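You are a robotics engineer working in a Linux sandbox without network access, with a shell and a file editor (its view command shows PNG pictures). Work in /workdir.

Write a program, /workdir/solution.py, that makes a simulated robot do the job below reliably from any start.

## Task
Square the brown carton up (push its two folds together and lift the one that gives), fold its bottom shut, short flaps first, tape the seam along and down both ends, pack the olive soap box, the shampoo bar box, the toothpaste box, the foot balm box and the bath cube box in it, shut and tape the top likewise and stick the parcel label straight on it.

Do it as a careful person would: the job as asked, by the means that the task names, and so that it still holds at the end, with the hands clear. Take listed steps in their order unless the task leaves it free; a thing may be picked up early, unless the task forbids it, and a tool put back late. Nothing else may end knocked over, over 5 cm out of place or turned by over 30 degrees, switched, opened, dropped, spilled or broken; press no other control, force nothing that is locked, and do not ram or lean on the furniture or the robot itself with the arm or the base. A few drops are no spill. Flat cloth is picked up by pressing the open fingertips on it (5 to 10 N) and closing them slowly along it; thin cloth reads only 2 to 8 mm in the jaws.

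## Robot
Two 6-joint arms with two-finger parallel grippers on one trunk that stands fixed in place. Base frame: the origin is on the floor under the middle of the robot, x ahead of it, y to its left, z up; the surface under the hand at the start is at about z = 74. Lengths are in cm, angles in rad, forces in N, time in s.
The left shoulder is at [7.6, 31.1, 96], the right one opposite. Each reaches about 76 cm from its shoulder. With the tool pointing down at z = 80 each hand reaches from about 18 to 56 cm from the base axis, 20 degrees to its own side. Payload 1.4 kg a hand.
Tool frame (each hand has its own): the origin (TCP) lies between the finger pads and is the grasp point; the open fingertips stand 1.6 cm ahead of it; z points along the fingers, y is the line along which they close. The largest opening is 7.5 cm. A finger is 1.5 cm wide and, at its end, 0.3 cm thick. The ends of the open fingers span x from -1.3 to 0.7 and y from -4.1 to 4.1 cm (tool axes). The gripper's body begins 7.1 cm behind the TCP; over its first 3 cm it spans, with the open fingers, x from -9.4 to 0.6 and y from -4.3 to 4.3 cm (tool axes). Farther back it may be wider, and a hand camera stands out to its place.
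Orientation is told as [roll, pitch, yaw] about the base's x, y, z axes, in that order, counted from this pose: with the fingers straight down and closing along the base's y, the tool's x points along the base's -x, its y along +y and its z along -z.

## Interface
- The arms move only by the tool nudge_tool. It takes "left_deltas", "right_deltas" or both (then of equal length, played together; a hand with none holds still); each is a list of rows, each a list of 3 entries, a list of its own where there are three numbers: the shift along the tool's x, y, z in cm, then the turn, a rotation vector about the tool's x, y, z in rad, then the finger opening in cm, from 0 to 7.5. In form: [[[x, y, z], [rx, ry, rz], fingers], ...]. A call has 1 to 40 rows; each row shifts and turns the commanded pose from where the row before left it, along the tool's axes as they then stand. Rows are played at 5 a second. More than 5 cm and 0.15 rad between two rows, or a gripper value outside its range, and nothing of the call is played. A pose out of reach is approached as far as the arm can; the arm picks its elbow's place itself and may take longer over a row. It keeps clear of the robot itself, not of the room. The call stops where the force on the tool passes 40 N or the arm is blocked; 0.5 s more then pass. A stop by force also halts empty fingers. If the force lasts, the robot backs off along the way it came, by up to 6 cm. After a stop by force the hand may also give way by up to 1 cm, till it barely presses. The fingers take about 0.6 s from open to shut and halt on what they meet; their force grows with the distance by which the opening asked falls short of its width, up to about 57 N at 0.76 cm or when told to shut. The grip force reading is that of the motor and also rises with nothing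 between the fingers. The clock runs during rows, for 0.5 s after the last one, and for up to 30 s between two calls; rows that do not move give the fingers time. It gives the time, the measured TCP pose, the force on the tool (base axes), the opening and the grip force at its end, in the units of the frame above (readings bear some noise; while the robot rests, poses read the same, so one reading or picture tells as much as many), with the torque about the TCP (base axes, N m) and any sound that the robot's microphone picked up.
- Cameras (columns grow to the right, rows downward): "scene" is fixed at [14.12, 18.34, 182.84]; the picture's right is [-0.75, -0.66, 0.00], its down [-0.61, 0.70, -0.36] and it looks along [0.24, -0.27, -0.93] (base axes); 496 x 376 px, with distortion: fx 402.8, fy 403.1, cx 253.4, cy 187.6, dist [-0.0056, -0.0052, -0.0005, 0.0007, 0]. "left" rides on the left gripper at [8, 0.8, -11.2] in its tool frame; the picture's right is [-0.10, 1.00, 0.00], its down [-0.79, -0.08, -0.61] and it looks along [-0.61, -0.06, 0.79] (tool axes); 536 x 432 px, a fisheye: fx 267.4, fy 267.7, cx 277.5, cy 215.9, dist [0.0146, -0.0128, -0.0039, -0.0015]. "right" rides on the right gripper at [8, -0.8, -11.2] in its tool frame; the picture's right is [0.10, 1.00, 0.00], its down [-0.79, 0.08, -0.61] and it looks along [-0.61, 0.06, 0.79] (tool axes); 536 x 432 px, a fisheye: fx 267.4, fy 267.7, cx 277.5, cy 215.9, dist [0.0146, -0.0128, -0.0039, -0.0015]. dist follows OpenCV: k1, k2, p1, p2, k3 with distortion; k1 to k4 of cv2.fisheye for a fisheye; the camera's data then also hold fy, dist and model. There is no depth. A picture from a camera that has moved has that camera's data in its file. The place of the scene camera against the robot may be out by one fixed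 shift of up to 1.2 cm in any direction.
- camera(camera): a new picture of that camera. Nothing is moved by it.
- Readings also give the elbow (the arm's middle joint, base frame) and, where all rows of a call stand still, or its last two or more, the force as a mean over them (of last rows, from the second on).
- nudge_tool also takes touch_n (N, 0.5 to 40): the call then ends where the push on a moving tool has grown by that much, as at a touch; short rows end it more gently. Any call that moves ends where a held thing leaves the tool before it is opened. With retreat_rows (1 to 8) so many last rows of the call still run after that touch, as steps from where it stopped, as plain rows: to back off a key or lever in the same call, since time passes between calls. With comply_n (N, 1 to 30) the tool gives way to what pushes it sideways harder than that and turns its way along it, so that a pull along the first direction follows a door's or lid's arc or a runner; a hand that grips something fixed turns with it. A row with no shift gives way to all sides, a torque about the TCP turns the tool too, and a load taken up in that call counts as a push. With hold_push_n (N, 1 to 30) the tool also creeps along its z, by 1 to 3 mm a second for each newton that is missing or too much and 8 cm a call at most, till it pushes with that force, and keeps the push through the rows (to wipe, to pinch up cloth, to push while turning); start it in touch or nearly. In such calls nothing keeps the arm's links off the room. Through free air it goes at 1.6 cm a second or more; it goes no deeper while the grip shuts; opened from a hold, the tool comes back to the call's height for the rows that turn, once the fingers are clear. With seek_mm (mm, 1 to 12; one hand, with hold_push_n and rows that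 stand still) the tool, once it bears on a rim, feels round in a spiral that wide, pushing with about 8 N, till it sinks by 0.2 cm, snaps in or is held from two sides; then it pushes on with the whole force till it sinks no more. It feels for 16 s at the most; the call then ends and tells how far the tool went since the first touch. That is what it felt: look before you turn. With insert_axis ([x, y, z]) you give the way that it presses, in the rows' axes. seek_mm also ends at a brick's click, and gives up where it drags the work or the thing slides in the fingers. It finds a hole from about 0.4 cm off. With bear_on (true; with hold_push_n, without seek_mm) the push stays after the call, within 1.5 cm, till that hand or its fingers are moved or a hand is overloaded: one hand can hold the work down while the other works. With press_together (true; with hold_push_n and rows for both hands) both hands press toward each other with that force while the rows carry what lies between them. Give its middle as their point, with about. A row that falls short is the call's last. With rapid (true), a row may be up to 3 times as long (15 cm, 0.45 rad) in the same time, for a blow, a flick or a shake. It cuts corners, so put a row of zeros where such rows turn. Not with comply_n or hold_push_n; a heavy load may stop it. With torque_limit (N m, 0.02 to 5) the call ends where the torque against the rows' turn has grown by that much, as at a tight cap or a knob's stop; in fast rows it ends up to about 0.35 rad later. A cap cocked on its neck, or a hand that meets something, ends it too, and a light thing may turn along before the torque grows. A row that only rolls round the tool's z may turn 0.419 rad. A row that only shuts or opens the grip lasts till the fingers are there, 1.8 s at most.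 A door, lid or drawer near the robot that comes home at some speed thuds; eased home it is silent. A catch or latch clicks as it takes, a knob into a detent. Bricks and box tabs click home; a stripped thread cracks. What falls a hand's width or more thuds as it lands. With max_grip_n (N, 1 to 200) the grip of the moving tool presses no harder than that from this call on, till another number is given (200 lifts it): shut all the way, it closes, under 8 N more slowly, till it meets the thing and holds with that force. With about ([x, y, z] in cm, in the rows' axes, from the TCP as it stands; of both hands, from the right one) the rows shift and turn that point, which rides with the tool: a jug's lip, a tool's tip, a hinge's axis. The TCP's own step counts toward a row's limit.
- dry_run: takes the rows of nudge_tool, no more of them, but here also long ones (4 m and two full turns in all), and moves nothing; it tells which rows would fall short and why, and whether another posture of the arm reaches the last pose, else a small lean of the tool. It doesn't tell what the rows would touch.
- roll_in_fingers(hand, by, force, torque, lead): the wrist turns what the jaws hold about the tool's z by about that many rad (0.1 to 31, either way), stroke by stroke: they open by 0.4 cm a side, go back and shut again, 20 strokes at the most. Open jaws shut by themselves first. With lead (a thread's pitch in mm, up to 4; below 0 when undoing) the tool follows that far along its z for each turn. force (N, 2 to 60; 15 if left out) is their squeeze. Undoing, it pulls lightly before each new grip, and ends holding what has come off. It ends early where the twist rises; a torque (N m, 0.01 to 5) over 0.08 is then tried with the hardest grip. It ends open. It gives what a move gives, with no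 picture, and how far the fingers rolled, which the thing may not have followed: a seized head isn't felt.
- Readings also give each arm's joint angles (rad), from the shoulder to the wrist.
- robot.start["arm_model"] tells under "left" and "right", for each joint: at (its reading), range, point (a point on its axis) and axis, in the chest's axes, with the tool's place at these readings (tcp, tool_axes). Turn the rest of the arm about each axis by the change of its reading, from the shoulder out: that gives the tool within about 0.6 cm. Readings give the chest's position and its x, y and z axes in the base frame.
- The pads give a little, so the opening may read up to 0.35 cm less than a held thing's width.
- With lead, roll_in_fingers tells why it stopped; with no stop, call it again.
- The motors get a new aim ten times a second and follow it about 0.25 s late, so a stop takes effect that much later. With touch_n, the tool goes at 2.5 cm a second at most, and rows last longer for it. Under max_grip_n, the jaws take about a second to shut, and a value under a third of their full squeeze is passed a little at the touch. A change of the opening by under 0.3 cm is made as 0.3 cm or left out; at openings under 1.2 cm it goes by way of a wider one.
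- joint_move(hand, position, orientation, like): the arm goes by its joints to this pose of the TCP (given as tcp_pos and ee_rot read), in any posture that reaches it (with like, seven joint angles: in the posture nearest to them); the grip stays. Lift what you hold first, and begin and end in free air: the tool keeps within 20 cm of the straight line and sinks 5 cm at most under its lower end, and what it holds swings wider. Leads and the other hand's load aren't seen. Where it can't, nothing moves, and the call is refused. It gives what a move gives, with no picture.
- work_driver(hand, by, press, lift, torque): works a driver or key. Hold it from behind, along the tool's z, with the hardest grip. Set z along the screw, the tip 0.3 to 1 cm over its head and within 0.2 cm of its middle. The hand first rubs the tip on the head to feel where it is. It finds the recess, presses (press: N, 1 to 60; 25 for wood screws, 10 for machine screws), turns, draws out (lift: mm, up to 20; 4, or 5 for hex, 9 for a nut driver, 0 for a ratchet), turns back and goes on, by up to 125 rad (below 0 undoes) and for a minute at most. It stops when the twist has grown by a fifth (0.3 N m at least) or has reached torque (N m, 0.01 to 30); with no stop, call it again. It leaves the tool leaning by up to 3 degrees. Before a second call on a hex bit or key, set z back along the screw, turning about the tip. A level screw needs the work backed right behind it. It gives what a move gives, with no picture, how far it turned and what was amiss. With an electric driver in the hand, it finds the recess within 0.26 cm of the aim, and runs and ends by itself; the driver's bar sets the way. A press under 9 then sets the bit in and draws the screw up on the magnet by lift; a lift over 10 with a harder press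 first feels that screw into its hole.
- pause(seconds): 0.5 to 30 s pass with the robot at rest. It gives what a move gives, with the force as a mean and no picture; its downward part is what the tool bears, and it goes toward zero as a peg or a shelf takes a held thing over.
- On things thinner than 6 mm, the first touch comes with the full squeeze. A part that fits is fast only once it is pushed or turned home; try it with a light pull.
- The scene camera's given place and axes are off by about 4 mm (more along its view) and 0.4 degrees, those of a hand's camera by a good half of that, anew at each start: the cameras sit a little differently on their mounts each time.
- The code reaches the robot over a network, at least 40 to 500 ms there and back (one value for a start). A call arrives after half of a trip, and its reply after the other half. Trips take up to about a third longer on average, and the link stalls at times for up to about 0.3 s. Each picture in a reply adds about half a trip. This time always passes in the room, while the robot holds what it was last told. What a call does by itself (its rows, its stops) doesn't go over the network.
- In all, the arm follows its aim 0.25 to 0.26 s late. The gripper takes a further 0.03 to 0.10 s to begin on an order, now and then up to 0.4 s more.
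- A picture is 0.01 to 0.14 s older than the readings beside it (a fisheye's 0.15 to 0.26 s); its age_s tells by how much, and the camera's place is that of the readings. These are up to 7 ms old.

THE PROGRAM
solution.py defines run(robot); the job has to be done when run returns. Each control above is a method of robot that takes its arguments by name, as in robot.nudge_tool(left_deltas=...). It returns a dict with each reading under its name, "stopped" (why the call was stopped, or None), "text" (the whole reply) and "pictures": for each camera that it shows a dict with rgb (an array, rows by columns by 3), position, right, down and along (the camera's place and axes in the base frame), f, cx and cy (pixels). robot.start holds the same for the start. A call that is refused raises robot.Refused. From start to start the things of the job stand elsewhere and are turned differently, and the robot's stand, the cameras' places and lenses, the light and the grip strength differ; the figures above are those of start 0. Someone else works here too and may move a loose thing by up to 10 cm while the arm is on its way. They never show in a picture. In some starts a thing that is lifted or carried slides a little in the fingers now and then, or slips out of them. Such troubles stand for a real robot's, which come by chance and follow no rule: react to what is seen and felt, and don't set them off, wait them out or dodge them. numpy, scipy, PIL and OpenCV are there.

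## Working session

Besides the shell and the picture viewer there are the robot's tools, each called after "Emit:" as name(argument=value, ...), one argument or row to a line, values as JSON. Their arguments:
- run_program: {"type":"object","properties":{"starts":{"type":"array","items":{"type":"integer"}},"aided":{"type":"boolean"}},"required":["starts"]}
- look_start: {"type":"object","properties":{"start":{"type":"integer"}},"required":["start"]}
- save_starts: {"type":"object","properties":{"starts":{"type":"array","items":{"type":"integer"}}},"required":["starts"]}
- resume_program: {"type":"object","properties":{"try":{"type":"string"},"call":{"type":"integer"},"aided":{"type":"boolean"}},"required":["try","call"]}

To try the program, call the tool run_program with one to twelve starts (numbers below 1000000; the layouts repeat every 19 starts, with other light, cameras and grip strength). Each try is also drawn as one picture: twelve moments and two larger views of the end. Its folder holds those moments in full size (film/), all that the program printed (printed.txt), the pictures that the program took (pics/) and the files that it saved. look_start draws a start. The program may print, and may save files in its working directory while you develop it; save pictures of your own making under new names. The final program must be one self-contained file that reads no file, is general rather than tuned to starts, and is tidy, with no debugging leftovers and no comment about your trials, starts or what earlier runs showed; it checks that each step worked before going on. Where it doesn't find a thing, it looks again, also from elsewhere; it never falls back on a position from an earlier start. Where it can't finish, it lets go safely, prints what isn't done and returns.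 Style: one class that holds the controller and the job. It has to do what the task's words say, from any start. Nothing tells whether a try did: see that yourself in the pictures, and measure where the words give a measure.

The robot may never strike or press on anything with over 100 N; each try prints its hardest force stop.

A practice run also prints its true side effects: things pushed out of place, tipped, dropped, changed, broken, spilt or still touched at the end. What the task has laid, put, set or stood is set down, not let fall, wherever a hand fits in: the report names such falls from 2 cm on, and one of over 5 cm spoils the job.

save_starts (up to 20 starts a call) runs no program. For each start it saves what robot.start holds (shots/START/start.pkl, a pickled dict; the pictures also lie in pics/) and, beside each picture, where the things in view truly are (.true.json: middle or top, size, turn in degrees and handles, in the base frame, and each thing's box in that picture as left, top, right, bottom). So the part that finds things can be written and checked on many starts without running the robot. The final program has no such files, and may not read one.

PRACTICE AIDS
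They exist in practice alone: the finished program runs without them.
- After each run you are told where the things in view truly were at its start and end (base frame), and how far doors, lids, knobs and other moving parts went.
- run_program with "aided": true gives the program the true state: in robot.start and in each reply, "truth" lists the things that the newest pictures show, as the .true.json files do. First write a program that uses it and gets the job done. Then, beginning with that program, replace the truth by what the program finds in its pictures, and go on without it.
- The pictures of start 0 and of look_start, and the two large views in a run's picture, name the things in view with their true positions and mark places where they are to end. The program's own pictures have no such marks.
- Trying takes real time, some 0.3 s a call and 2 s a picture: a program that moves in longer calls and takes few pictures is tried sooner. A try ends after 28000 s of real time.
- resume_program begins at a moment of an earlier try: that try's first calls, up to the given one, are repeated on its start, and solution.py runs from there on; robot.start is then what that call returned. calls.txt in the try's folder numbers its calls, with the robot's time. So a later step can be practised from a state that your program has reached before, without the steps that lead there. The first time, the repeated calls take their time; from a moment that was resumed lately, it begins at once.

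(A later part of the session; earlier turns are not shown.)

Emit:
run_program(
  starts=[319,338,357,350,352,355,356,358,361,362,363,364],
  aided=true,
)

```text
start 319: the program ran to its end; ended at 892 s after 277 calls; force stops 0; side effects: none; picture: runs/108_start319/film.png
truly, at the start (base frame, cm): brown carton middle [24.6, -18.1, 74.2], turned -129.0 degrees; olive soap box middle [62.6, -17.4, 75.5], turned -175.0 degrees; brown carton inside top [21.1, -15.3, 82.3], turned -129.0 degrees; shampoo bar box middle [39.0, 9.3, 75.5], turned 115.0 degrees; toothpaste box middle [49.9, 3.3, 75.5], turned -65.0 degrees; foot balm box middle [69.1, -4.3, 75.8], turned -19.0 degrees; bath cube box middle [42.8, -8.5, 75.6], turned 92.0 degrees; parcel label middle [28.3, -47.1, 81.5], turned -149.0 degrees; brown carton front top flap middle [31.7, -23.8, 74.2], turned to 0.0 degrees (shut 90.0, open 0.0); brown carton left top flap middle [33.6, -20.8, 74.8], turned to 0.0 degrees (shut 90.0, open 0.0); brown carton back top flap middle [21.7, -36.2, 75.1], turned to 0.0 degrees (shut 90.0, open 0.0); brown carton left wall middle [26.8, -15.3, 74.8], turned to 2.0 degrees (shut 90.0, open 0.0); label feeder middle [29.7, -49.4, 77.7], turned -149.0 degrees; brown carton back wall middle [14.6, -30.5, 75.1], turned to 178.0 degrees (shut 90.0, open 0.0); brown carton left bottom flap middle [20.0, -9.9, 74.8], turned to 0.0 degrees (shut 90.0, open 0.0); brown carton front bottom flap middle [17.5, -12.3, 74.2], turned to 0.0 degrees (shut 90.0, open 0.0)
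truly, at the end (base frame, cm): brown carton middle [35.3, -13.8, 87.1], turned -33.0 degrees; olive soap box middle [61.8, 17.0, 75.5], turned 167.0 degrees; brown carton inside top [39.8, -7.0, 91.6], turned -33.0 degrees; shampoo bar box middle [57.4, 26.8, 75.5], turned 178.0 degrees; toothpaste box middle [66.9, 9.3, 75.5], turned -19.0 degrees; foot balm box middle [66.7, -0.5, 75.8], turned -27.0 degrees; bath cube box middle [52.1, 19.5, 75.6], turned 167.0 degrees; parcel label middle [28.3, -47.1, 81.5], turned -149.0 degrees; blue tape gun middle [3.9, -55.5, 76.9], turned -54.0 degrees; label feeder middle [29.7, -49.4, 77.7], turned -149.0 degrees
truly, parts that move: brown carton front top flap turns from 90 (shut) to 0 (open) degrees: 0 at the start, 0 to 3.5 on the way, 1.8 at the end; brown carton left top flap turns from 90 (shut) to 0 (open) degrees: 0 at the start, -0.6 to 0 on the way, -0.6 at the end; brown carton back top flap turns from 90 (shut) to 0 (open) degrees: 0 at the start, -1.6 to 0.9 on the way, 0.6 at the end; brown carton left wall turns from 90 (shut) to 0 (open) degrees: 2 at the start, 2 to 134 on the way, 89.8 at the end; brown carton back wall turns from 90 (shut) to 0 (open) degrees: 178 at the start, 46 to 178 on the way, 90.2 at the end; brown carton left bottom flap turns from 90 (shut) to 0 (open) degrees: 0 at the start, -0.9 to 161.2 on the way, 98 at the end; brown carton front bottom flap turns from 90 (shut) to 0 (open) degrees: 0 at the start, -3.7 to 90.6 on the way, 51.7 at the end; brown carton back bottom flap turns from 90 (shut) to 0 (open) degrees: 0 at the start, -4.2 to 90.6 on the way, 51.6 at the end
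trouble room 95 the foot balm box has slipped out of the fingers
trouble tape1 221 a move fell short: right hand out of reach, approached as far as the arm can: row 1 (row 1: the arm would meet the robot's body; short by 0.9 cm and 0.0 rad)
trouble tape1 235 a move fell short: right hand out of reach, approached as far as the arm can: row 1 (row 1: the arm would meet the robot's body; short by 0.7 cm and 0.0 rad)
trouble tape1 249 a move fell short: right hand out of reach, approached as far as the arm can: row 1 (row 1: the arm would meet the robot's body; short by 0.7 cm and 0.0 rad)
trouble tape1 263 a move fell short: right hand out of reach, approached as far as the arm can: row 1 (row 1: the arm would meet the robot's body; short by 0.7 cm and 0.0 rad)
trouble tape1 277 a move fell short: right hand out of reach, approached as far as the arm can: row 1 (row 1: the arm would meet the robot's body; short by 0.8 cm and 0.0 rad)
gave up tape1

start 338: the program ran to its end; ended at 804 s after 253 calls; force stops 0; side effects: none; picture: runs/108_start338/film.png
truly, at the start (base frame, cm): brown carton middle [24.6, -18.1, 74.2], turned -129.0 degrees; olive soap box middle [62.6, -17.4, 75.5], turned -175.0 degrees; brown carton inside top [21.1, -15.3, 82.3], turned -129.0 degrees; shampoo bar box middle [39.0, 9.3, 75.5], turned 115.0 degrees; toothpaste box middle [49.9, 3.3, 75.5], turned -65.0 degrees; foot balm box middle [69.1, -4.3, 75.8], turned -19.0 degrees; bath cube box middle [42.8, -8.5, 75.6], turned 92.0 degrees; parcel label middle [28.3, -47.1, 81.5], turned -149.0 degrees; brown carton left top flap middle [33.6, -20.8, 74.8], turned to 0.0 degrees (shut 90.0, open 0.0); brown carton front top flap middle [31.7, -23.8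, 74.2], turned to 0.0 degrees (shut 90.0, open 0.0); brown carton left wall middle [26.8, -15.3, 74.8], turned to 2.0 degrees (shut 90.0, open 0.0); brown carton back top flap middle [21.7, -36.2, 75.1], turned to 0.0 degrees (shut 90.0, open 0.0); brown carton back wall middle [14.6, -30.5, 75.1], turned to 178.0 degrees (shut 90.0, open 0.0); brown carton left bottom flap middle [20.0, -9.9, 74.8], turned to 0.0 degrees (shut 90.0, open 0.0); brown carton front bottom flap middle [17.5, -12.3, 74.2], turned to 0.0 degrees (shut 90.0, open 0.0); label feeder middle [29.7, -49.4, 77.7], turned -149.0 degrees
truly, at the end (base frame, cm): brown carton middle [33.8, -13.3, 87.1], turned -36.0 degrees; olive soap box middle [61.8, 19.0, 75.5], turned 168.0 degrees; brown carton inside top [38.6, -6.7, 91.6], turned -36.0 degrees; shampoo bar box middle [57.6, 29.1, 75.5], turned -151.0 degrees; toothpaste box middle [66.5, 9.0, 75.5], turned -20.0 degrees; foot balm box middle [66.5, -0.8, 75.8], turned -27.0 degrees; bath cube box middle [52.6, 22.0, 75.6], turned 140.0 degrees; parcel label middle [28.3, -47.1, 81.5], turned -149.0 degrees; blue tape gun middle [3.9, -55.5, 76.9], turned -54.0 degrees; label feeder middle [29.7, -49.4, 77.7], turned -149.0 degrees
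truly, parts that move: brown carton left top flap turns from 90 (shut) to 0 (open) degrees: 0 at the start, -1 to 0 on the way, -1 at the end; brown carton front top flap turns from 90 (shut) to 0 (open) degrees: 0 at the start, 0 to 3.5 on the way, 1.5 at the end; brown carton left wall turns from 90 (shut) to 0 (open) degrees: 2 at the start, 2 to 132.1 on the way, 88 at the end; brown carton back top flap turns from 90 (shut) to 0 (open) degrees: 0 at the start, -2.1 to 1.4 on the way, -2.1 at the end; brown carton back wall turns from 90 (shut) to 0 (open) degrees: 178 at the start, 47.9 to 178 on the way, 92 at the end; brown carton left bottom flap turns from 90 (shut) to 0 (open) degrees: 0 at the start, -0.4 to 160.1 on the way, 97.2 at the end; brown carton front bottom flap turns from 90 (shut) to 0 (open) degrees: 0 at the start, -3.6 to 90.6 on the way, 51.6 at the end; brown carton back bottom flap turns from 90 (shut) to 0 (open) degrees: 0 at the start, -4.1 to 90.6 on the way, 51.3 at the end
trouble tape1 197 a move fell short: right hand out of reach, approached as far as the arm can: row 1 (row 1: the arm would meet the robot's body; short by 1.0 cm and 0.0 rad)
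trouble tape1 211 a move fell short: right hand out of reach, approached as far as the arm can: row 1 (row 1: the arm would meet the robot's body; short by 1.0 cm and 0.0 rad)
trouble tape1 225 a move fell short: right hand out of reach, approached as far as the arm can: row 1 (row 1: the arm would meet the robot's body; short by 1.1 cm and 0.0 rad)
trouble tape1 239 a move fell short: right hand out of reach, approached as far as the arm can: row 1 (row 1: the arm would meet the robot's body; short by 0.9 cm and 0.0 rad)
trouble tape1 253 a move fell short: right hand out of reach, approached as far as the arm can: row 1 (row 1: the arm would meet the robot's body; short by 1.0 cm and 0.0 rad)
gave up tape1

start 357: the program ran to its end; ended at 839 s after 262 calls; force stops 0; side effects: none; picture: runs/108_start357/film.png
truly, at the start (base frame, cm): brown carton middle [24.6, -18.1, 74.2], turned -129.0 degrees; olive soap box middle [62.6, -17.4, 75.5], turned -175.0 degrees; brown carton inside top [21.1, -15.3, 82.3], turned -129.0 degrees; shampoo bar box middle [39.0, 9.3, 75.5], turned 115.0 degrees; toothpaste box middle [49.9, 3.3, 75.5], turned -65.0 degrees; foot balm box middle [69.1, -4.3, 75.8], turned -19.0 degrees; bath cube box middle [42.8, -8.5, 75.6], turned 92.0 degrees; parcel label middle [28.3, -47.1, 81.5], turned -149.0 degrees; brown carton left top flap middle [33.6, -20.8, 74.8], turned to 0.0 degrees (shut 90.0, open 0.0); brown carton front top flap middle [31.7, -23.8, 74.2], turned to 0.0 degrees (shut 90.0, open 0.0); brown carton back top flap middle [21.7, -36.2, 75.1], turned to 0.0 degrees (shut 90.0, open 0.0); brown carton left wall middle [26.8, -15.3, 74.8], turned to 2.0 degrees (shut 90.0, open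 0.0); brown carton back wall middle [14.6, -30.5, 75.1], turned to 178.0 degrees (shut 90.0, open 0.0); label feeder middle [29.7, -49.4, 77.7], turned -149.0 degrees; brown carton left bottom flap middle [20.0, -9.9, 74.8], turned to 0.0 degrees (shut 90.0, open 0.0); brown carton front bottom flap middle [17.5, -12.3, 74.2], turned to 0.0 degrees (shut 90.0, open 0.0)
truly, at the end (base frame, cm): brown carton middle [35.4, -13.4, 87.1], turned -33.0 degrees; olive soap box middle [66.4, 16.8, 75.5], turned 167.0 degrees; brown carton inside top [39.8, -6.6, 91.6], turned -33.0 degrees; shampoo bar box middle [59.3, 24.3, 75.5], turned 173.0 degrees; toothpaste box middle [66.5, 9.4, 75.5], turned -19.0 degrees; foot balm box middle [66.6, -0.3, 75.8], turned -27.0 degrees; bath cube box middle [52.0, 19.7, 75.6], turned 137.0 degrees; parcel label middle [28.3, -47.1, 81.5], turned -149.0 degrees; blue tape gun middle [3.9, -55.5, 76.9], turned -54.0 degrees; label feeder middle [29.7, -49.4, 77.7], turned -149.0 degrees
truly, parts that move: brown carton left top flap turns from 90 (shut) to 0 (open) degrees: 0 at the start, -0.9 to 0 on the way, -0.9 at the end; brown carton front top flap turns from 90 (shut) to 0 (open) degrees: 0 at the start, 0 to 3.5 on the way, 1.5 at the end; brown carton back top flap turns from 90 (shut) to 0 (open) degrees: 0 at the start, -0.8 to 0.5 on the way, 0.1 at the end; brown carton left wall turns from 90 (shut) to 0 (open) degrees: 2 at the start, 2 to 131.1 on the way, 90.5 at the end; brown carton back wall turns from 90 (shut) to 0 (open) degrees: 178 at the start, 48.9 to 178 on the way, 89.5 at the end; brown carton left bottom flap turns from 90 (shut) to 0 (open) degrees: 0 at the start, -0.3 to 160.5 on the way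, 97.6 at the end; brown carton front bottom flap turns from 90 (shut) to 0 (open) degrees: 0 at the start, -3.9 to 90.7 on the way, 51.9 at the end; brown carton back bottom flap turns from 90 (shut) to 0 (open) degrees: 0 at the start, -4.5 to 90.6 on the way, 51.6 at the end
trouble tape1 206 a move fell short: right hand out of reach, approached as far as the arm can: row 1 (row 1: the arm would meet the robot's body; short by 0.9 cm and 0.0 rad)
trouble tape1 220 a move fell short: right hand out of reach, approached as far as the arm can: row 1 (row 1: the arm would meet the robot's body; short by 0.7 cm and 0.0 rad)
trouble tape1 234 a move fell short: right hand out of reach, approached as far as the arm can: row 1 (row 1: the arm would meet the robot's body; short by 0.8 cm and 0.0 rad)
trouble tape1 248 a move fell short: right hand out of reach, approached as far as the arm can: row 1 (row 1: the arm would meet the robot's body; short by 0.8 cm and 0.0 rad)
trouble tape1 262 a move fell short: right hand out of reach, approached as far as the arm can: row 1 (row 1: the arm would meet the robot's body; short by 0.7 cm and 0.0 rad)
gave up tape1

start 350: the program ran to its end; ended at 1399 s after 572 calls; force stops 0; side effects: none; picture: runs/108_start350/film.png
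truly, at the start (base frame, cm): brown carton middle [29.3, -10.4, 74.2], turned -76.0 degrees; olive soap box middle [48.3, 12.2, 75.5], turned 81.0 degrees; brown carton inside top [25.0, -11.5, 82.3], turned -76.0 degrees; shampoo bar box middle [36.2, 12.4, 75.5], turned 173.0 degrees; toothpaste box middle [26.3, 24.8, 75.5], turned 5.0 degrees; foot balm box middle [52.6, -15.8, 75.8], turned 30.0 degrees; bath cube box middle [49.3, 26.1, 75.6], turned 54.0 degrees; parcel label middle [64.8, -35.9, 81.5], turned -63.0 degrees; blue tape gun middle [35.3, -45.3, 76.9], turned -2.0 degrees; brown carton left top flap middle [37.0, -4.9, 74.8], turned to 0.0 degrees (shut 90.0, open 0.0); brown carton left wall middle [28.5, -7.0, 74.8], turned to 2.0 degrees (shut 90.0, open 0.0); brown carton front top flap middle [38.2, -8.2, 74.2], turned to 0.0 degrees (shut 90.0, open 0.0); brown carton left bottom flap middle [20.0, -9.1, 74.8], turned to 0.0 degrees (shut 90.0, open 0.0); brown carton back bottom flap middle [24.3, -28.1, 75.1], turned to 0.0 degrees (shut 90.0, open 0.0); brown carton front bottom flap middle [20.5, -12.6, 74.2], turned to 0.0 degrees (shut 90.0, open 0.0); brown carton back wall middle [33.2, -25.9, 75.1], turned to 178.0 degrees (shut 90.0, open 0.0)
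truly, at the end (base frame, cm): brown carton middle [44.3, -0.3, 79.2], turned -34.0 degrees; parcel label middle [42.0, -4.2, 84.5], turned 57.0 degrees; blue tape gun middle [35.2, -45.3, 76.9], turned -2.0 degrees
truly, parts that move: brown carton left top flap turns from 90 (shut) to 0 (open) degrees: 0 at the start, -1 to 159.7 on the way, 97 at the end; brown carton left wall turns from 90 (shut) to 0 (open) degrees: 2 at the start, 2 to 134.7 on the way, 87.6 at the end; brown carton front top flap turns from 90 (shut) to 0 (open) degrees: 0 at the start, -0.5 to 90.5 on the way, 90.3 at the end; brown carton left bottom flap turns from 90 (shut) to 0 (open) degrees: 0 at the start, 0 to 159.6 on the way, 89.9 at the end; brown carton back bottom flap turns from 90 (shut) to 0 (open) degrees: 0 at the start, -4.3 to 90.6 on the way, 90 at the end; brown carton front bottom flap turns from 90 (shut) to 0 (open) degrees: 0 at the start, -4 to 90.6 on the way, 90 at the end; brown carton back wall turns from 90 (shut) to 0 (open) degrees: 178 at the start, 45.3 to 178 on the way, 92.4 at the end; brown carton back top flap turns from 90 (shut) to 0 (open) degrees: 0 at the start, -5.4 to 90.3 on the way, 90.2 at the end
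trouble p3 321 the olive soap box is not in the fingers
done

start 352: the program ran to its end; ended at 1422 s after 552 calls; force stops 0; side effects: kit carton back bottom is still touched; tape gun is still touched; picture: runs/108_start352/film.png
truly, at the start (base frame, cm): brown carton middle [49.0, -12.0, 74.2], turned -90.0 degrees; olive soap box middle [67.0, -5.3, 75.5], turned 80.0 degrees; brown carton inside top [44.5, -12.0, 82.3], turned -90.0 degrees; shampoo bar box middle [41.2, 14.7, 75.5], turned -173.0 degrees; toothpaste box middle [39.0, 27.4, 75.5], turned -172.0 degrees; foot balm box middle [71.0, 13.0, 75.8], turned 151.0 degrees; bath cube box middle [59.7, 20.7, 75.6], turned 161.0 degrees; parcel label middle [71.0, -40.0, 81.5], turned -90.0 degrees; brown carton back bottom flap middle [39.9, -28.0, 75.1], turned to 0.0 degrees (shut 90.0, open 0.0); brown carton front bottom flap middle [39.9, -12.0, 74.2], turned to 0.0 degrees (shut 90.0, open 0.0); brown carton left bottom flap middle [40.3, -8.5, 74.8], turned to 0.0 degrees (shut 90.0, open 0.0); brown carton back wall middle [49.0, -28.0, 75.1], turned to 178.0 degrees (shut 90.0, open 0.0); brown carton left wall middle [49.0, -8.5, 74.8], turned to 2.0 degrees (shut 90.0, open 0.0); brown carton back top flap middle [58.1, -28.0, 75.1], turned to 0.0 degrees (shut 90.0, open 0.0); brown carton front top flap middle [58.1, -12.0, 74.2], turned to 0.0 degrees (shut 90.0, open 0.0); brown carton left top flap middle [57.7, -8.5, 74.8], turned to 0.0 degrees (shut 90.0, open 0.0)
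truly, at the end (base frame, cm): brown carton middle [34.2, -13.6, 87.1], turned -35.0 degrees; olive soap box middle [39.9, 37.4, 75.5], turned -168.0 degrees; brown carton inside top [38.9, -7.0, 91.6], turned -35.0 degrees; shampoo bar box middle [54.4, 34.7, 75.5], turned -85.0 degrees; toothpaste box middle [39.0, 27.4, 75.5], turned -172.0 degrees; foot balm box middle [49.5, 44.6, 75.8], turned -161.0 degrees; bath cube box middle [59.7, 20.7, 75.6], turned 161.0 degrees; parcel label middle [71.0, -40.0, 81.5], turned -90.0 degrees; brown carton back bottom flap middle [41.7, -3.8, 92.2], turned to 90.6 degrees (shut 90.0, open 0.0); brown carton back wall middle [44.0, -0.5, 87.1], turned to 91.5 degrees (shut 90.0, open 0.0); blue tape gun middle [22.8, 5.4, 103.6], turned -37.0 degrees; brown carton left bottom flap middle [32.8, -2.7, 91.3], turned to 97.9 degrees (shut 90.0, open 0.0); brown carton front bottom flap middle [36.6, -10.3, 92.2], turned to 90.6 degrees (shut 90.0, open 0.0); brown carton right bottom flap middle [45.4, -11.4, 91.3], turned to 97.1 degrees (shut 90.0, open 0.0); brown carton left wall middle [29.6, -0.3, 87.1], turned to 88.5 degrees (shut 90.0, open 0.0); brown carton back top flap middle [44.0, -0.5, 78.0], turned to -0.1 degrees (shut 90.0, open 0.0)
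truly, parts that move: brown carton back bottom flap turns from 90 (shut) to 0 (open) degrees: 0 at the start, -6 to 90.8 on the way, 90.6 at the end; brown carton front bottom flap turns from 90 (shut) to 0 (open) degrees: 0 at the start, -3.5 to 90.8 on the way, 90.6 at the end; brown carton left bottom flap turns from 90 (shut) to 0 (open) degrees: 0 at the start, 0 to 161.1 on the way, 97.9 at the end; brown carton back wall turns from 90 (shut) to 0 (open) degrees: 178 at the start, 48.3 to 178 on the way, 91.5 at the end; brown carton left wall turns from 90 (shut) to 0 (open) degrees: 2 at the start, 2 to 131.7 on the way, 88.5 at the end; brown carton back top flap turns from 90 (shut) to 0 (open) degrees: 0 at the start, -1.4 to 1 on the way, -0.1 at the end; brown carton front top flap turns from 90 (shut) to 0 (open) degrees: 0 at the start, 0 to 1.8 on the way, 1.8 at the end; brown carton left top flap turns from 90 (shut) to 0 (open) degrees: 0 at the start, -0.7 to 0 on the way, -0.1 at the end
trouble room 73 the foot balm box has been moved
trouble tape1 239 the roller does not stay on the carton's top
trouble tape1 317 the roller does not stay on the carton's top
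trouble tape1 395 the roller does not stay on the carton's top
trouble tape1 473 the roller does not stay on the carton's top
trouble tape1 552 the roller does not stay on the carton's top
gave up tape1

start 355: the program ran to its end; ended at 1424 s after 560 calls; force stops 0; side effects: none; picture: runs/108_start355/film.png
truly, at the start (base frame, cm): brown carton middle [44.2, -6.5, 74.2], turned -82.0 degrees; olive soap box middle [48.7, 33.0, 75.5], turned -101.0 degrees; brown carton inside top [39.8, -7.1, 82.3], turned -82.0 degrees; shampoo bar box middle [38.2, 35.6, 75.5], turned -175.0 degrees; toothpaste box middle [44.3, 16.3, 75.5], turned 161.0 degrees; foot balm box middle [66.6, -17.0, 75.8], turned 125.0 degrees; bath cube box middle [66.2, 1.9, 75.6], turned -72.0 degrees; parcel label middle [68.5, -32.9, 81.5], turned -111.0 degrees; brown carton left bottom flap middle [35.1, -4.3, 74.8], turned to 0.0 degrees (shut 90.0, open 0.0); brown carton left wall middle [43.7, -3.0, 74.8], turned to 2.0 degrees (shut 90.0, open 0.0); brown carton front bottom flap middle [35.2, -7.8, 74.2], turned to 0.0 degrees (shut 90.0, open 0.0); brown carton left top flap middle [52.4, -1.7, 74.8], turned to 0.0 degrees (shut 90.0, open 0.0); brown carton front top flap middle [53.3, -5.1, 74.2], turned to 0.0 degrees (shut 90.0, open 0.0); brown carton back bottom flap middle [37.6, -23.6, 75.1], turned to 0.0 degrees (shut 90.0, open 0.0); blue tape gun middle [54.1, -52.8, 76.9], turned 7.0 degrees; brown carton back wall middle [46.6, -22.3, 75.1], turned to 178.0 degrees (shut 90.0, open 0.0)
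truly, at the end (base frame, cm): brown carton middle [44.1, -0.3, 79.2], turned -35.0 degrees; parcel label middle [42.4, -4.9, 84.5], turned -124.0 degrees
truly, parts that move: brown carton left bottom flap turns from 90 (shut) to 0 (open) degrees: 0 at the start, -0.5 to 161.6 on the way, 90 at the end; brown carton left wall turns from 90 (shut) to 0 (open) degrees: 2 at the start, 2 to 134 on the way, 89 at the end; brown carton front bottom flap turns from 90 (shut) to 0 (open) degrees: 0 at the start, -4.7 to 90.8 on the way, 90 at the end; brown carton left top flap turns from 90 (shut) to 0 (open) degrees: 0 at the start, -1.5 to 162 on the way, 98.5 at the end; brown carton front top flap turns from 90 (shut) to 0 (open) degrees: 0 at the start, -0.4 to 90.7 on the way, 90.3 at the end; brown carton back bottom flap turns from 90 (shut) to 0 (open) degrees: 0 at the start, -6 to 90.8 on the way, 90 at the end; brown carton back wall turns from 90 (shut) to 0 (open) degrees: 178 at the start, 46 to 178 on the way, 91 at the end; brown carton back top flap turns from 90 (shut) to 0 (open) degrees: 0 at the start, -6.8 to 90.3 on the way, 90.2 at the end
done

start 356: the program ran to its end; ended at 1445 s after 581 calls; force stops 0; side effects: none; picture: runs/108_start356/film.png
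truly, at the start (base frame, cm): brown carton middle [28.6, -7.9, 74.2], turned -62.0 degrees; olive soap box middle [51.8, 2.5, 75.5], turned 100.0 degrees; brown carton inside top [24.6, -10.0, 82.3], turned -62.0 degrees; shampoo bar box middle [23.8, 9.3, 75.5], turned 96.0 degrees; toothpaste box middle [31.4, 21.0, 75.5], turned 179.0 degrees; foot balm box middle [55.9, -17.0, 75.8], turned 84.0 degrees; bath cube box middle [48.5, 13.4, 75.6], turned -47.0 degrees; parcel label middle [62.7, -35.2, 81.5], turned -93.0 degrees; brown carton back wall middle [36.0, -22.1, 75.1], turned to 178.0 degrees (shut 90.0, open 0.0); brown carton back top flap middle [44.1, -17.8, 75.1], turned to 0.0 degrees (shut 90.0, open 0.0); brown carton back bottom flap middle [27.9, -26.3, 75.1], turned to 0.0 degrees (shut 90.0, open 0.0); brown carton left wall middle [26.9, -4.8, 74.8], turned to 2.0 degrees (shut 90.0, open 0.0); brown carton front top flap middle [36.7, -3.7, 74.2], turned to 0.0 degrees (shut 90.0, open 0.0); brown carton front bottom flap middle [20.5, -12.2, 74.2], turned to 0.0 degrees (shut 90.0, open 0.0); brown carton left top flap middle [34.7, -0.8, 74.8], turned to 0.0 degrees (shut 90.0, open 0.0); brown carton left bottom flap middle [19.2, -8.9, 74.8], turned to 0.0 degrees (shut 90.0, open 0.0)
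truly, at the end (base frame, cm): brown carton middle [44.0, 0.0, 79.2], turned -34.0 degrees; parcel label middle [42.2, -4.3, 84.5], turned -124.0 degrees
truly, parts that move: brown carton back wall turns from 90 (shut) to 0 (open) degrees: 178 at the start, 46.6 to 178 on the way, 89.7 at the end; brown carton back top flap turns from 90 (shut) to 0 (open) degrees: 0 at the start, -7.8 to 90.3 on the way, 90.2 at the end; brown carton back bottom flap turns from 90 (shut) to 0 (open) degrees: 0 at the start, -5.4 to 90.7 on the way, 90 at the end; brown carton left wall turns from 90 (shut) to 0 (open) degrees: 2 at the start, 2 to 133.4 on the way, 90.3 at the end; brown carton front top flap turns from 90 (shut) to 0 (open) degrees: 0 at the start, 0 to 90.9 on the way, 90.3 at the end; brown carton front bottom flap turns from 90 (shut) to 0 (open) degrees: 0 at the start, -8.4 to 90.6 on the way, 90 at the end; brown carton left top flap turns from 90 (shut) to 0 (open) degrees: 0 at the start, -1.5 to 161.6 on the way, 98.2 at the end; brown carton left bottom flap turns from 90 (shut) to 0 (open) degrees: 0 at the start, -0.3 to 161.6 on the way, 90 at the end
trouble room 84 the olive soap box is not in the fingers
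done

start 358: the program ran to its end; ended at 1469 s after 591 calls; force stops 0; side effects: none; picture: runs/108_start358/film.png
truly, at the start (base frame, cm): brown carton middle [48.9, 7.1, 74.2], turned -80.0 degrees; olive soap box middle [66.8, 31.8, 75.5], turned 117.0 degrees; brown carton inside top [44.5, 6.3, 82.3], turned -80.0 degrees; shampoo bar box middle [42.0, 42.5, 75.5], turned -154.0 degrees; toothpaste box middle [71.0, 17.3, 75.5], turned 75.0 degrees; foot balm box middle [37.4, 22.2, 75.8], turned -80.0 degrees; bath cube box middle [47.0, 28.3, 75.6], turned -98.0 degrees; parcel label middle [74.5, -27.7, 81.5], turned -102.0 degrees; brown carton front bottom flap middle [39.9, 5.4, 74.2], turned to 0.0 degrees (shut 90.0, open 0.0); brown carton left bottom flap middle [39.7, 8.9, 74.8], turned to 0.0 degrees (shut 90.0, open 0.0); brown carton back bottom flap middle [42.8, -10.3, 75.1], turned to 0.0 degrees (shut 90.0, open 0.0); brown carton left wall middle [48.2, 10.5, 74.8], turned to 2.0 degrees (shut 90.0, open 0.0); brown carton back wall middle [51.8, -8.7, 75.1], turned to 178.0 degrees (shut 90.0, open 0.0); brown carton left top flap middle [56.8, 12.1, 74.8], turned to 0.0 degrees (shut 90.0, open 0.0); brown carton front top flap middle [57.9, 8.7, 74.2], turned to 0.0 degrees (shut 90.0, open 0.0); brown carton back top flap middle [60.8, -7.0, 75.1], turned to 0.0 degrees (shut 90.0, open 0.0)
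truly, at the end (base frame, cm): brown carton middle [44.2, -0.8, 79.2], turned -35.0 degrees; parcel label middle [42.1, -5.3, 84.5], turned -125.0 degrees
truly, parts that move: brown carton front bottom flap turns from 90 (shut) to 0 (open) degrees: 0 at the start, -7.7 to 90.8 on the way, 90 at the end; brown carton left bottom flap turns from 90 (shut) to 0 (open) degrees: 0 at the start, 0 to 161.9 on the way, 90 at the end; brown carton back bottom flap turns from 90 (shut) to 0 (open) degrees: 0 at the start, -6.2 to 90.8 on the way, 90 at the end; brown carton left wall turns from 90 (shut) to 0 (open) degrees: 2 at the start, 2 to 133.7 on the way, 89.6 at the end; brown carton back wall turns from 90 (shut) to 0 (open) degrees: 178 at the start, 46.3 to 178 on the way, 90.4 at the end; brown carton left top flap turns from 90 (shut) to 0 (open) degrees: 0 at the start, -1.5 to 162.1 on the way, 98.5 at the end; brown carton front top flap turns from 90 (shut) to 0 (open) degrees: 0 at the start, -0.5 to 90.8 on the way, 90.3 at the end; brown carton back top flap turns from 90 (shut) to 0 (open) degrees: 0 at the start, -5.5 to 90.3 on the way, 90.2 at the end
trouble room 115 the toothpaste box has slipped out of the fingers
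trouble tape2 522 the gun has slipped out of the fingers
trouble gun 542 the gun has slipped out of the fingers
done

start 361: the program ran to its end; ended at 1504 s after 546 calls; force stops 0; side effects: none; picture: runs/108_start361/film.png
truly, at the start (base frame, cm): brown carton middle [43.1, -16.4, 74.2], turned -109.0 degrees; olive soap box middle [33.4, 25.3, 75.5], turned 24.0 degrees; brown carton inside top [38.8, -14.9, 82.3], turned -109.0 degrees; shampoo bar box middle [60.9, 8.6, 75.5], turned 154.0 degrees; toothpaste box middle [61.5, 20.3, 75.5], turned -130.0 degrees; foot balm box middle [49.1, 17.6, 75.8], turned 49.0 degrees; bath cube box middle [47.0, 30.0, 75.6], turned -52.0 degrees; parcel label middle [63.9, -34.3, 81.5], turned -98.0 degrees; brown carton left bottom flap middle [35.9, -10.2, 74.8], turned to 0.0 degrees (shut 90.0, open 0.0); brown carton front bottom flap middle [34.4, -13.4, 74.2], turned to 0.0 degrees (shut 90.0, open 0.0); brown carton left wall middle [44.2, -13.0, 74.8], turned to 2.0 degrees (shut 90.0, open 0.0); brown carton back bottom flap middle [29.3, -28.6, 75.1], turned to 0.0 degrees (shut 90.0, open 0.0); brown carton right bottom flap middle [28.5, -32.0, 74.5], turned to -0.0 degrees (shut 90.0, open 0.0); brown carton back wall middle [37.9, -31.5, 75.1], turned to 178.0 degrees (shut 90.0, open 0.0); brown carton left top flap middle [52.5, -15.9, 74.8], turned to 0.0 degrees (shut 90.0, open 0.0); brown carton front top flap middle [51.7, -19.3, 74.2], turned to 0.0 degrees (shut 90.0, open 0.0)
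truly, at the end (base frame, cm): brown carton middle [44.1, -0.1, 79.2], turned -34.0 degrees; parcel label middle [41.5, -4.1, 84.5], turned -124.0 degrees
truly, parts that move: brown carton left bottom flap turns from 90 (shut) to 0 (open) degrees: 0 at the start, -0.4 to 161.4 on the way, 89.9 at the end; brown carton front bottom flap turns from 90 (shut) to 0 (open) degrees: 0 at the start, -4.1 to 90.8 on the way, 90 at the end; brown carton left wall turns from 90 (shut) to 0 (open) degrees: 2 at the start, 2 to 135 on the way, 89.8 at the end; brown carton back bottom flap turns from 90 (shut) to 0 (open) degrees: 0 at the start, -5.7 to 90.8 on the way, 90 at the end; brown carton right bottom flap turns from 90 (shut) to 0 (open) degrees: -0 at the start, -0 to 160.8 on the way, 89.7 at the end; brown carton back wall turns from 90 (shut) to 0 (open) degrees: 178 at the start, 45 to 178 on the way, 90.2 at the end; brown carton left top flap turns from 90 (shut) to 0 (open) degrees: 0 at the start, -0.9 to 162 on the way, 98.6 at the end; brown carton front top flap turns from 90 (shut) to 0 (open) degrees: 0 at the start, -0.6 to 90.8 on the way, 90.2 at the end
done

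start 362: the program ran to its end; ended at 1439 s after 551 calls; force stops 0; side effects: none; picture: runs/108_start362/film.png
truly, at the start (base frame, cm): brown carton middle [27.8, -8.3, 74.2], turned -92.0 degrees; olive soap box middle [52.7, 16.8, 75.5], turned -159.0 degrees; brown carton inside top [23.3, -8.2, 82.3], turned -92.0 degrees; shampoo bar box middle [22.2, 17.4, 75.5], turned -127.0 degrees; toothpaste box middle [42.9, 14.0, 75.5], turned 101.0 degrees; foot balm box middle [53.2, -6.2, 75.8], turned -11.0 degrees; bath cube box middle [49.7, 33.6, 75.6], turned -122.0 degrees; parcel label middle [58.7, -36.7, 81.5], turned -84.0 degrees; brown carton back top flap middle [36.5, -24.6, 75.1], turned to 0.0 degrees (shut 90.0, open 0.0); brown carton back wall middle [27.4, -24.3, 75.1], turned to 178.0 degrees (shut 90.0, open 0.0); brown carton front top flap middle [36.9, -8.6, 74.2], turned to 0.0 degrees (shut 90.0, open 0.0); brown carton left top flap middle [36.6, -5.1, 74.8], turned to 0.0 degrees (shut 90.0, open 0.0); brown carton left wall middle [27.9, -4.8, 74.8], turned to 2.0 degrees (shut 90.0, open 0.0); brown carton back bottom flap middle [18.2, -24.1, 75.1], turned to 0.0 degrees (shut 90.0, open 0.0); brown carton front bottom flap middle [18.7, -8.1, 74.2], turned to 0.0 degrees (shut 90.0, open 0.0); brown carton left bottom flap middle [19.1, -4.6, 74.8], turned to 0.0 degrees (shut 90.0, open 0.0)
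truly, at the end (base frame, cm): brown carton middle [43.6, -0.1, 79.2], turned -34.0 degrees; parcel label middle [41.1, -4.3, 84.5], turned -123.0 degrees; blue tape gun middle [35.2, -44.5, 76.9], turned 21.0 degrees
truly, parts that move: brown carton back top flap turns from 90 (shut) to 0 (open) degrees: 0 at the start, -7.2 to 90.3 on the way, 90.2 at the end; brown carton back wall turns from 90 (shut) to 0 (open) degrees: 178 at the start, 45 to 178 on the way, 91.1 at the end; brown carton front top flap turns from 90 (shut) to 0 (open) degrees: 0 at the start, -0.4 to 90.7 on the way, 90.3 at the end; brown carton left top flap turns from 90 (shut) to 0 (open) degrees: 0 at the start, -0.6 to 161.2 on the way, 98.1 at the end; brown carton left wall turns from 90 (shut) to 0 (open) degrees: 2 at the start, 2 to 135 on the way, 88.9 at the end; brown carton back bottom flap turns from 90 (shut) to 0 (open) degrees: 0 at the start, -5.8 to 90.8 on the way, 90 at the end; brown carton front bottom flap turns from 90 (shut) to 0 (open) degrees: 0 at the start, -4.6 to 90.8 on the way, 90 at the end; brown carton left bottom flap turns from 90 (shut) to 0 (open) degrees: 0 at the start, -1.1 to 161.5 on the way, 90 at the end
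done

start 363: the program ran to its end; ended at 1469 s after 524 calls; force stops 0; side effects: none; picture: runs/108_start363/film.png
truly, at the start (base frame, cm): brown carton middle [44.0, 3.0, 74.2], turned -90.0 degrees; olive soap box middle [35.2, 26.6, 75.5], turned -101.0 degrees; brown carton inside top [39.5, 3.0, 82.3], turned -90.0 degrees; shampoo bar box middle [44.3, 42.5, 75.5], turned -156.0 degrees; toothpaste box middle [50.1, 30.3, 75.5], turned -177.0 degrees; foot balm box middle [47.8, 18.9, 75.8], turned -34.0 degrees; bath cube box middle [61.0, 40.5, 75.6], turned 54.0 degrees; parcel label middle [66.0, -25.0, 81.5], turned -90.0 degrees; brown carton front bottom flap middle [34.9, 3.0, 74.2], turned to 0.0 degrees (shut 90.0, open 0.0); brown carton left bottom flap middle [35.3, 6.5, 74.8], turned to 0.0 degrees (shut 90.0, open 0.0); brown carton back bottom flap middle [34.9, -13.0, 75.1], turned to 0.0 degrees (shut 90.0, open 0.0); brown carton left wall middle [44.0, 6.5, 74.8], turned to 2.0 degrees (shut 90.0, open 0.0); brown carton back wall middle [44.0, -13.0, 75.1], turned to 178.0 degrees (shut 90.0, open 0.0); brown carton left top flap middle [52.7, 6.5, 74.8], turned to 0.0 degrees (shut 90.0, open 0.0); brown carton front top flap middle [53.1, 3.0, 74.2], turned to 0.0 degrees (shut 90.0, open 0.0); brown carton back top flap middle [53.1, -13.0, 75.1], turned to 0.0 degrees (shut 90.0, open 0.0)
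truly, at the end (base frame, cm): brown carton middle [44.9, -0.1, 79.2], turned -34.0 degrees; parcel label middle [42.2, -4.2, 84.5], turned -125.0 degrees
truly, parts that move: brown carton front bottom flap turns from 90 (shut) to 0 (open) degrees: 0 at the start, -4 to 90.7 on the way, 90 at the end; brown carton left bottom flap turns from 90 (shut) to 0 (open) degrees: 0 at the start, -0.3 to 162.2 on the way, 89.9 at the end; brown carton back bottom flap turns from 90 (shut) to 0 (open) degrees: 0 at the start, -5.1 to 90.7 on the way, 90 at the end; brown carton left wall turns from 90 (shut) to 0 (open) degrees: 2 at the start, 2 to 135 on the way, 90.7 at the end; brown carton back wall turns from 90 (shut) to 0 (open) degrees: 178 at the start, 45 to 178 on the way, 89.3 at the end; brown carton left top flap turns from 90 (shut) to 0 (open) degrees: 0 at the start, -0.7 to 162.7 on the way, 99 at the end; brown carton front top flap turns from 90 (shut) to 0 (open) degrees: 0 at the start, 0 to 91.3 on the way, 90.3 at the end; brown carton back top flap turns from 90 (shut) to 0 (open) degrees: 0 at the start, -7.3 to 90.3 on the way, 90.2 at the end
done

start 364: the program ran to its end; ended at 1365 s after 515 calls; force stops 0; side effects: none; picture: runs/108_start364/film.png
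truly, at the start (base frame, cm): brown carton middle [28.8, -5.6, 74.2], turned -66.0 degrees; olive soap box middle [28.3, 23.9, 75.5], turned -98.0 degrees; brown carton inside top [24.8, -7.4, 82.3], turned -66.0 degrees; shampoo bar box middle [32.6, 46.3, 75.5], turned -104.0 degrees; toothpaste box middle [53.8, 0.1, 75.5], turned 0.0 degrees; foot balm box middle [49.9, 40.3, 75.8], turned 21.0 degrees; bath cube box middle [48.4, 17.4, 75.6], turned -114.0 degrees; parcel label middle [59.5, -30.9, 81.5], turned -114.0 degrees; blue tape gun middle [36.2, -48.5, 76.9], turned 22.0 degrees; brown carton left top flap middle [35.4, 1.1, 74.8], turned to 0.0 degrees (shut 90.0, open 0.0); brown carton back bottom flap middle [27.0, -23.9, 75.1], turned to 0.0 degrees (shut 90.0, open 0.0); brown carton front top flap middle [37.2, -1.9, 74.2], turned to 0.0 degrees (shut 90.0, open 0.0); brown carton left wall middle [27.4, -2.4, 74.8], turned to 2.0 degrees (shut 90.0, open 0.0); brown carton back wall middle [35.3, -20.2, 75.1], turned to 178.0 degrees (shut 90.0, open 0.0); brown carton left bottom flap middle [19.4, -6.0, 74.8], turned to 0.0 degrees (shut 90.0, open 0.0); brown carton back top flap middle [43.7, -16.5, 75.1], turned to 0.0 degrees (shut 90.0, open 0.0)
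truly, at the end (base frame, cm): brown carton middle [44.3, -0.2, 79.2], turned -34.0 degrees; parcel label middle [41.6, -4.5, 84.5], turned -125.0 degrees; blue tape gun middle [35.5, -49.0, 76.9], turned 22.0 degrees
truly, parts that move: brown carton left top flap turns from 90 (shut) to 0 (open) degrees: 0 at the start, -0.9 to 161.3 on the way, 98.1 at the end; brown carton back bottom flap turns from 90 (shut) to 0 (open) degrees: 0 at the start, -4.8 to 90.8 on the way, 90 at the end; brown carton front top flap turns from 90 (shut) to 0 (open) degrees: 0 at the start, -0.1 to 90.9 on the way, 90.3 at the end; brown carton left wall turns from 90 (shut) to 0 (open) degrees: 2 at the start, 2 to 134.5 on the way, 90.4 at the end; brown carton back wall turns from 90 (shut) to 0 (open) degrees: 178 at the start, 45.5 to 178 on the way, 89.6 at the end; brown carton left bottom flap turns from 90 (shut) to 0 (open) degrees: 0 at the start, -0.3 to 162.2 on the way, 90 at the end; brown carton back top flap turns from 90 (shut) to 0 (open) degrees: 0 at the start, -7.7 to 90.3 on the way, 90.2 at the end; brown carton front bottom flap turns from 90 (shut) to 0 (open) degrees: 0 at the start, -3.5 to 90.8 on the way, 90 at the end
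done
```

```bash
cd /workdir; wc -l src/*.py; ls runs | tail -20
```

```text
   302 src/a_head.py
   315 src/b_sight.py
   363 src/c_motion.py
   297 src/d_see.py
   243 src/dev.py
   287 src/e_job.py
   361 src/f_flaps.py
   196 src/g_boxes.py
   250 src/h_clear.py
    96 src/i_gun.py
   102 src/j_label.py
   205 src/y_job.py
     4 src/z_run.py
  3021 total
101_start347
101_start349
102_start302
103_start302
104_start302
105_start302
106_start302
107_start317
108_start319
108_start338
108_start350
108_start352
108_start355
108_start356
108_start357
108_start358
108_start361
108_start362
108_start363
108_start364
```

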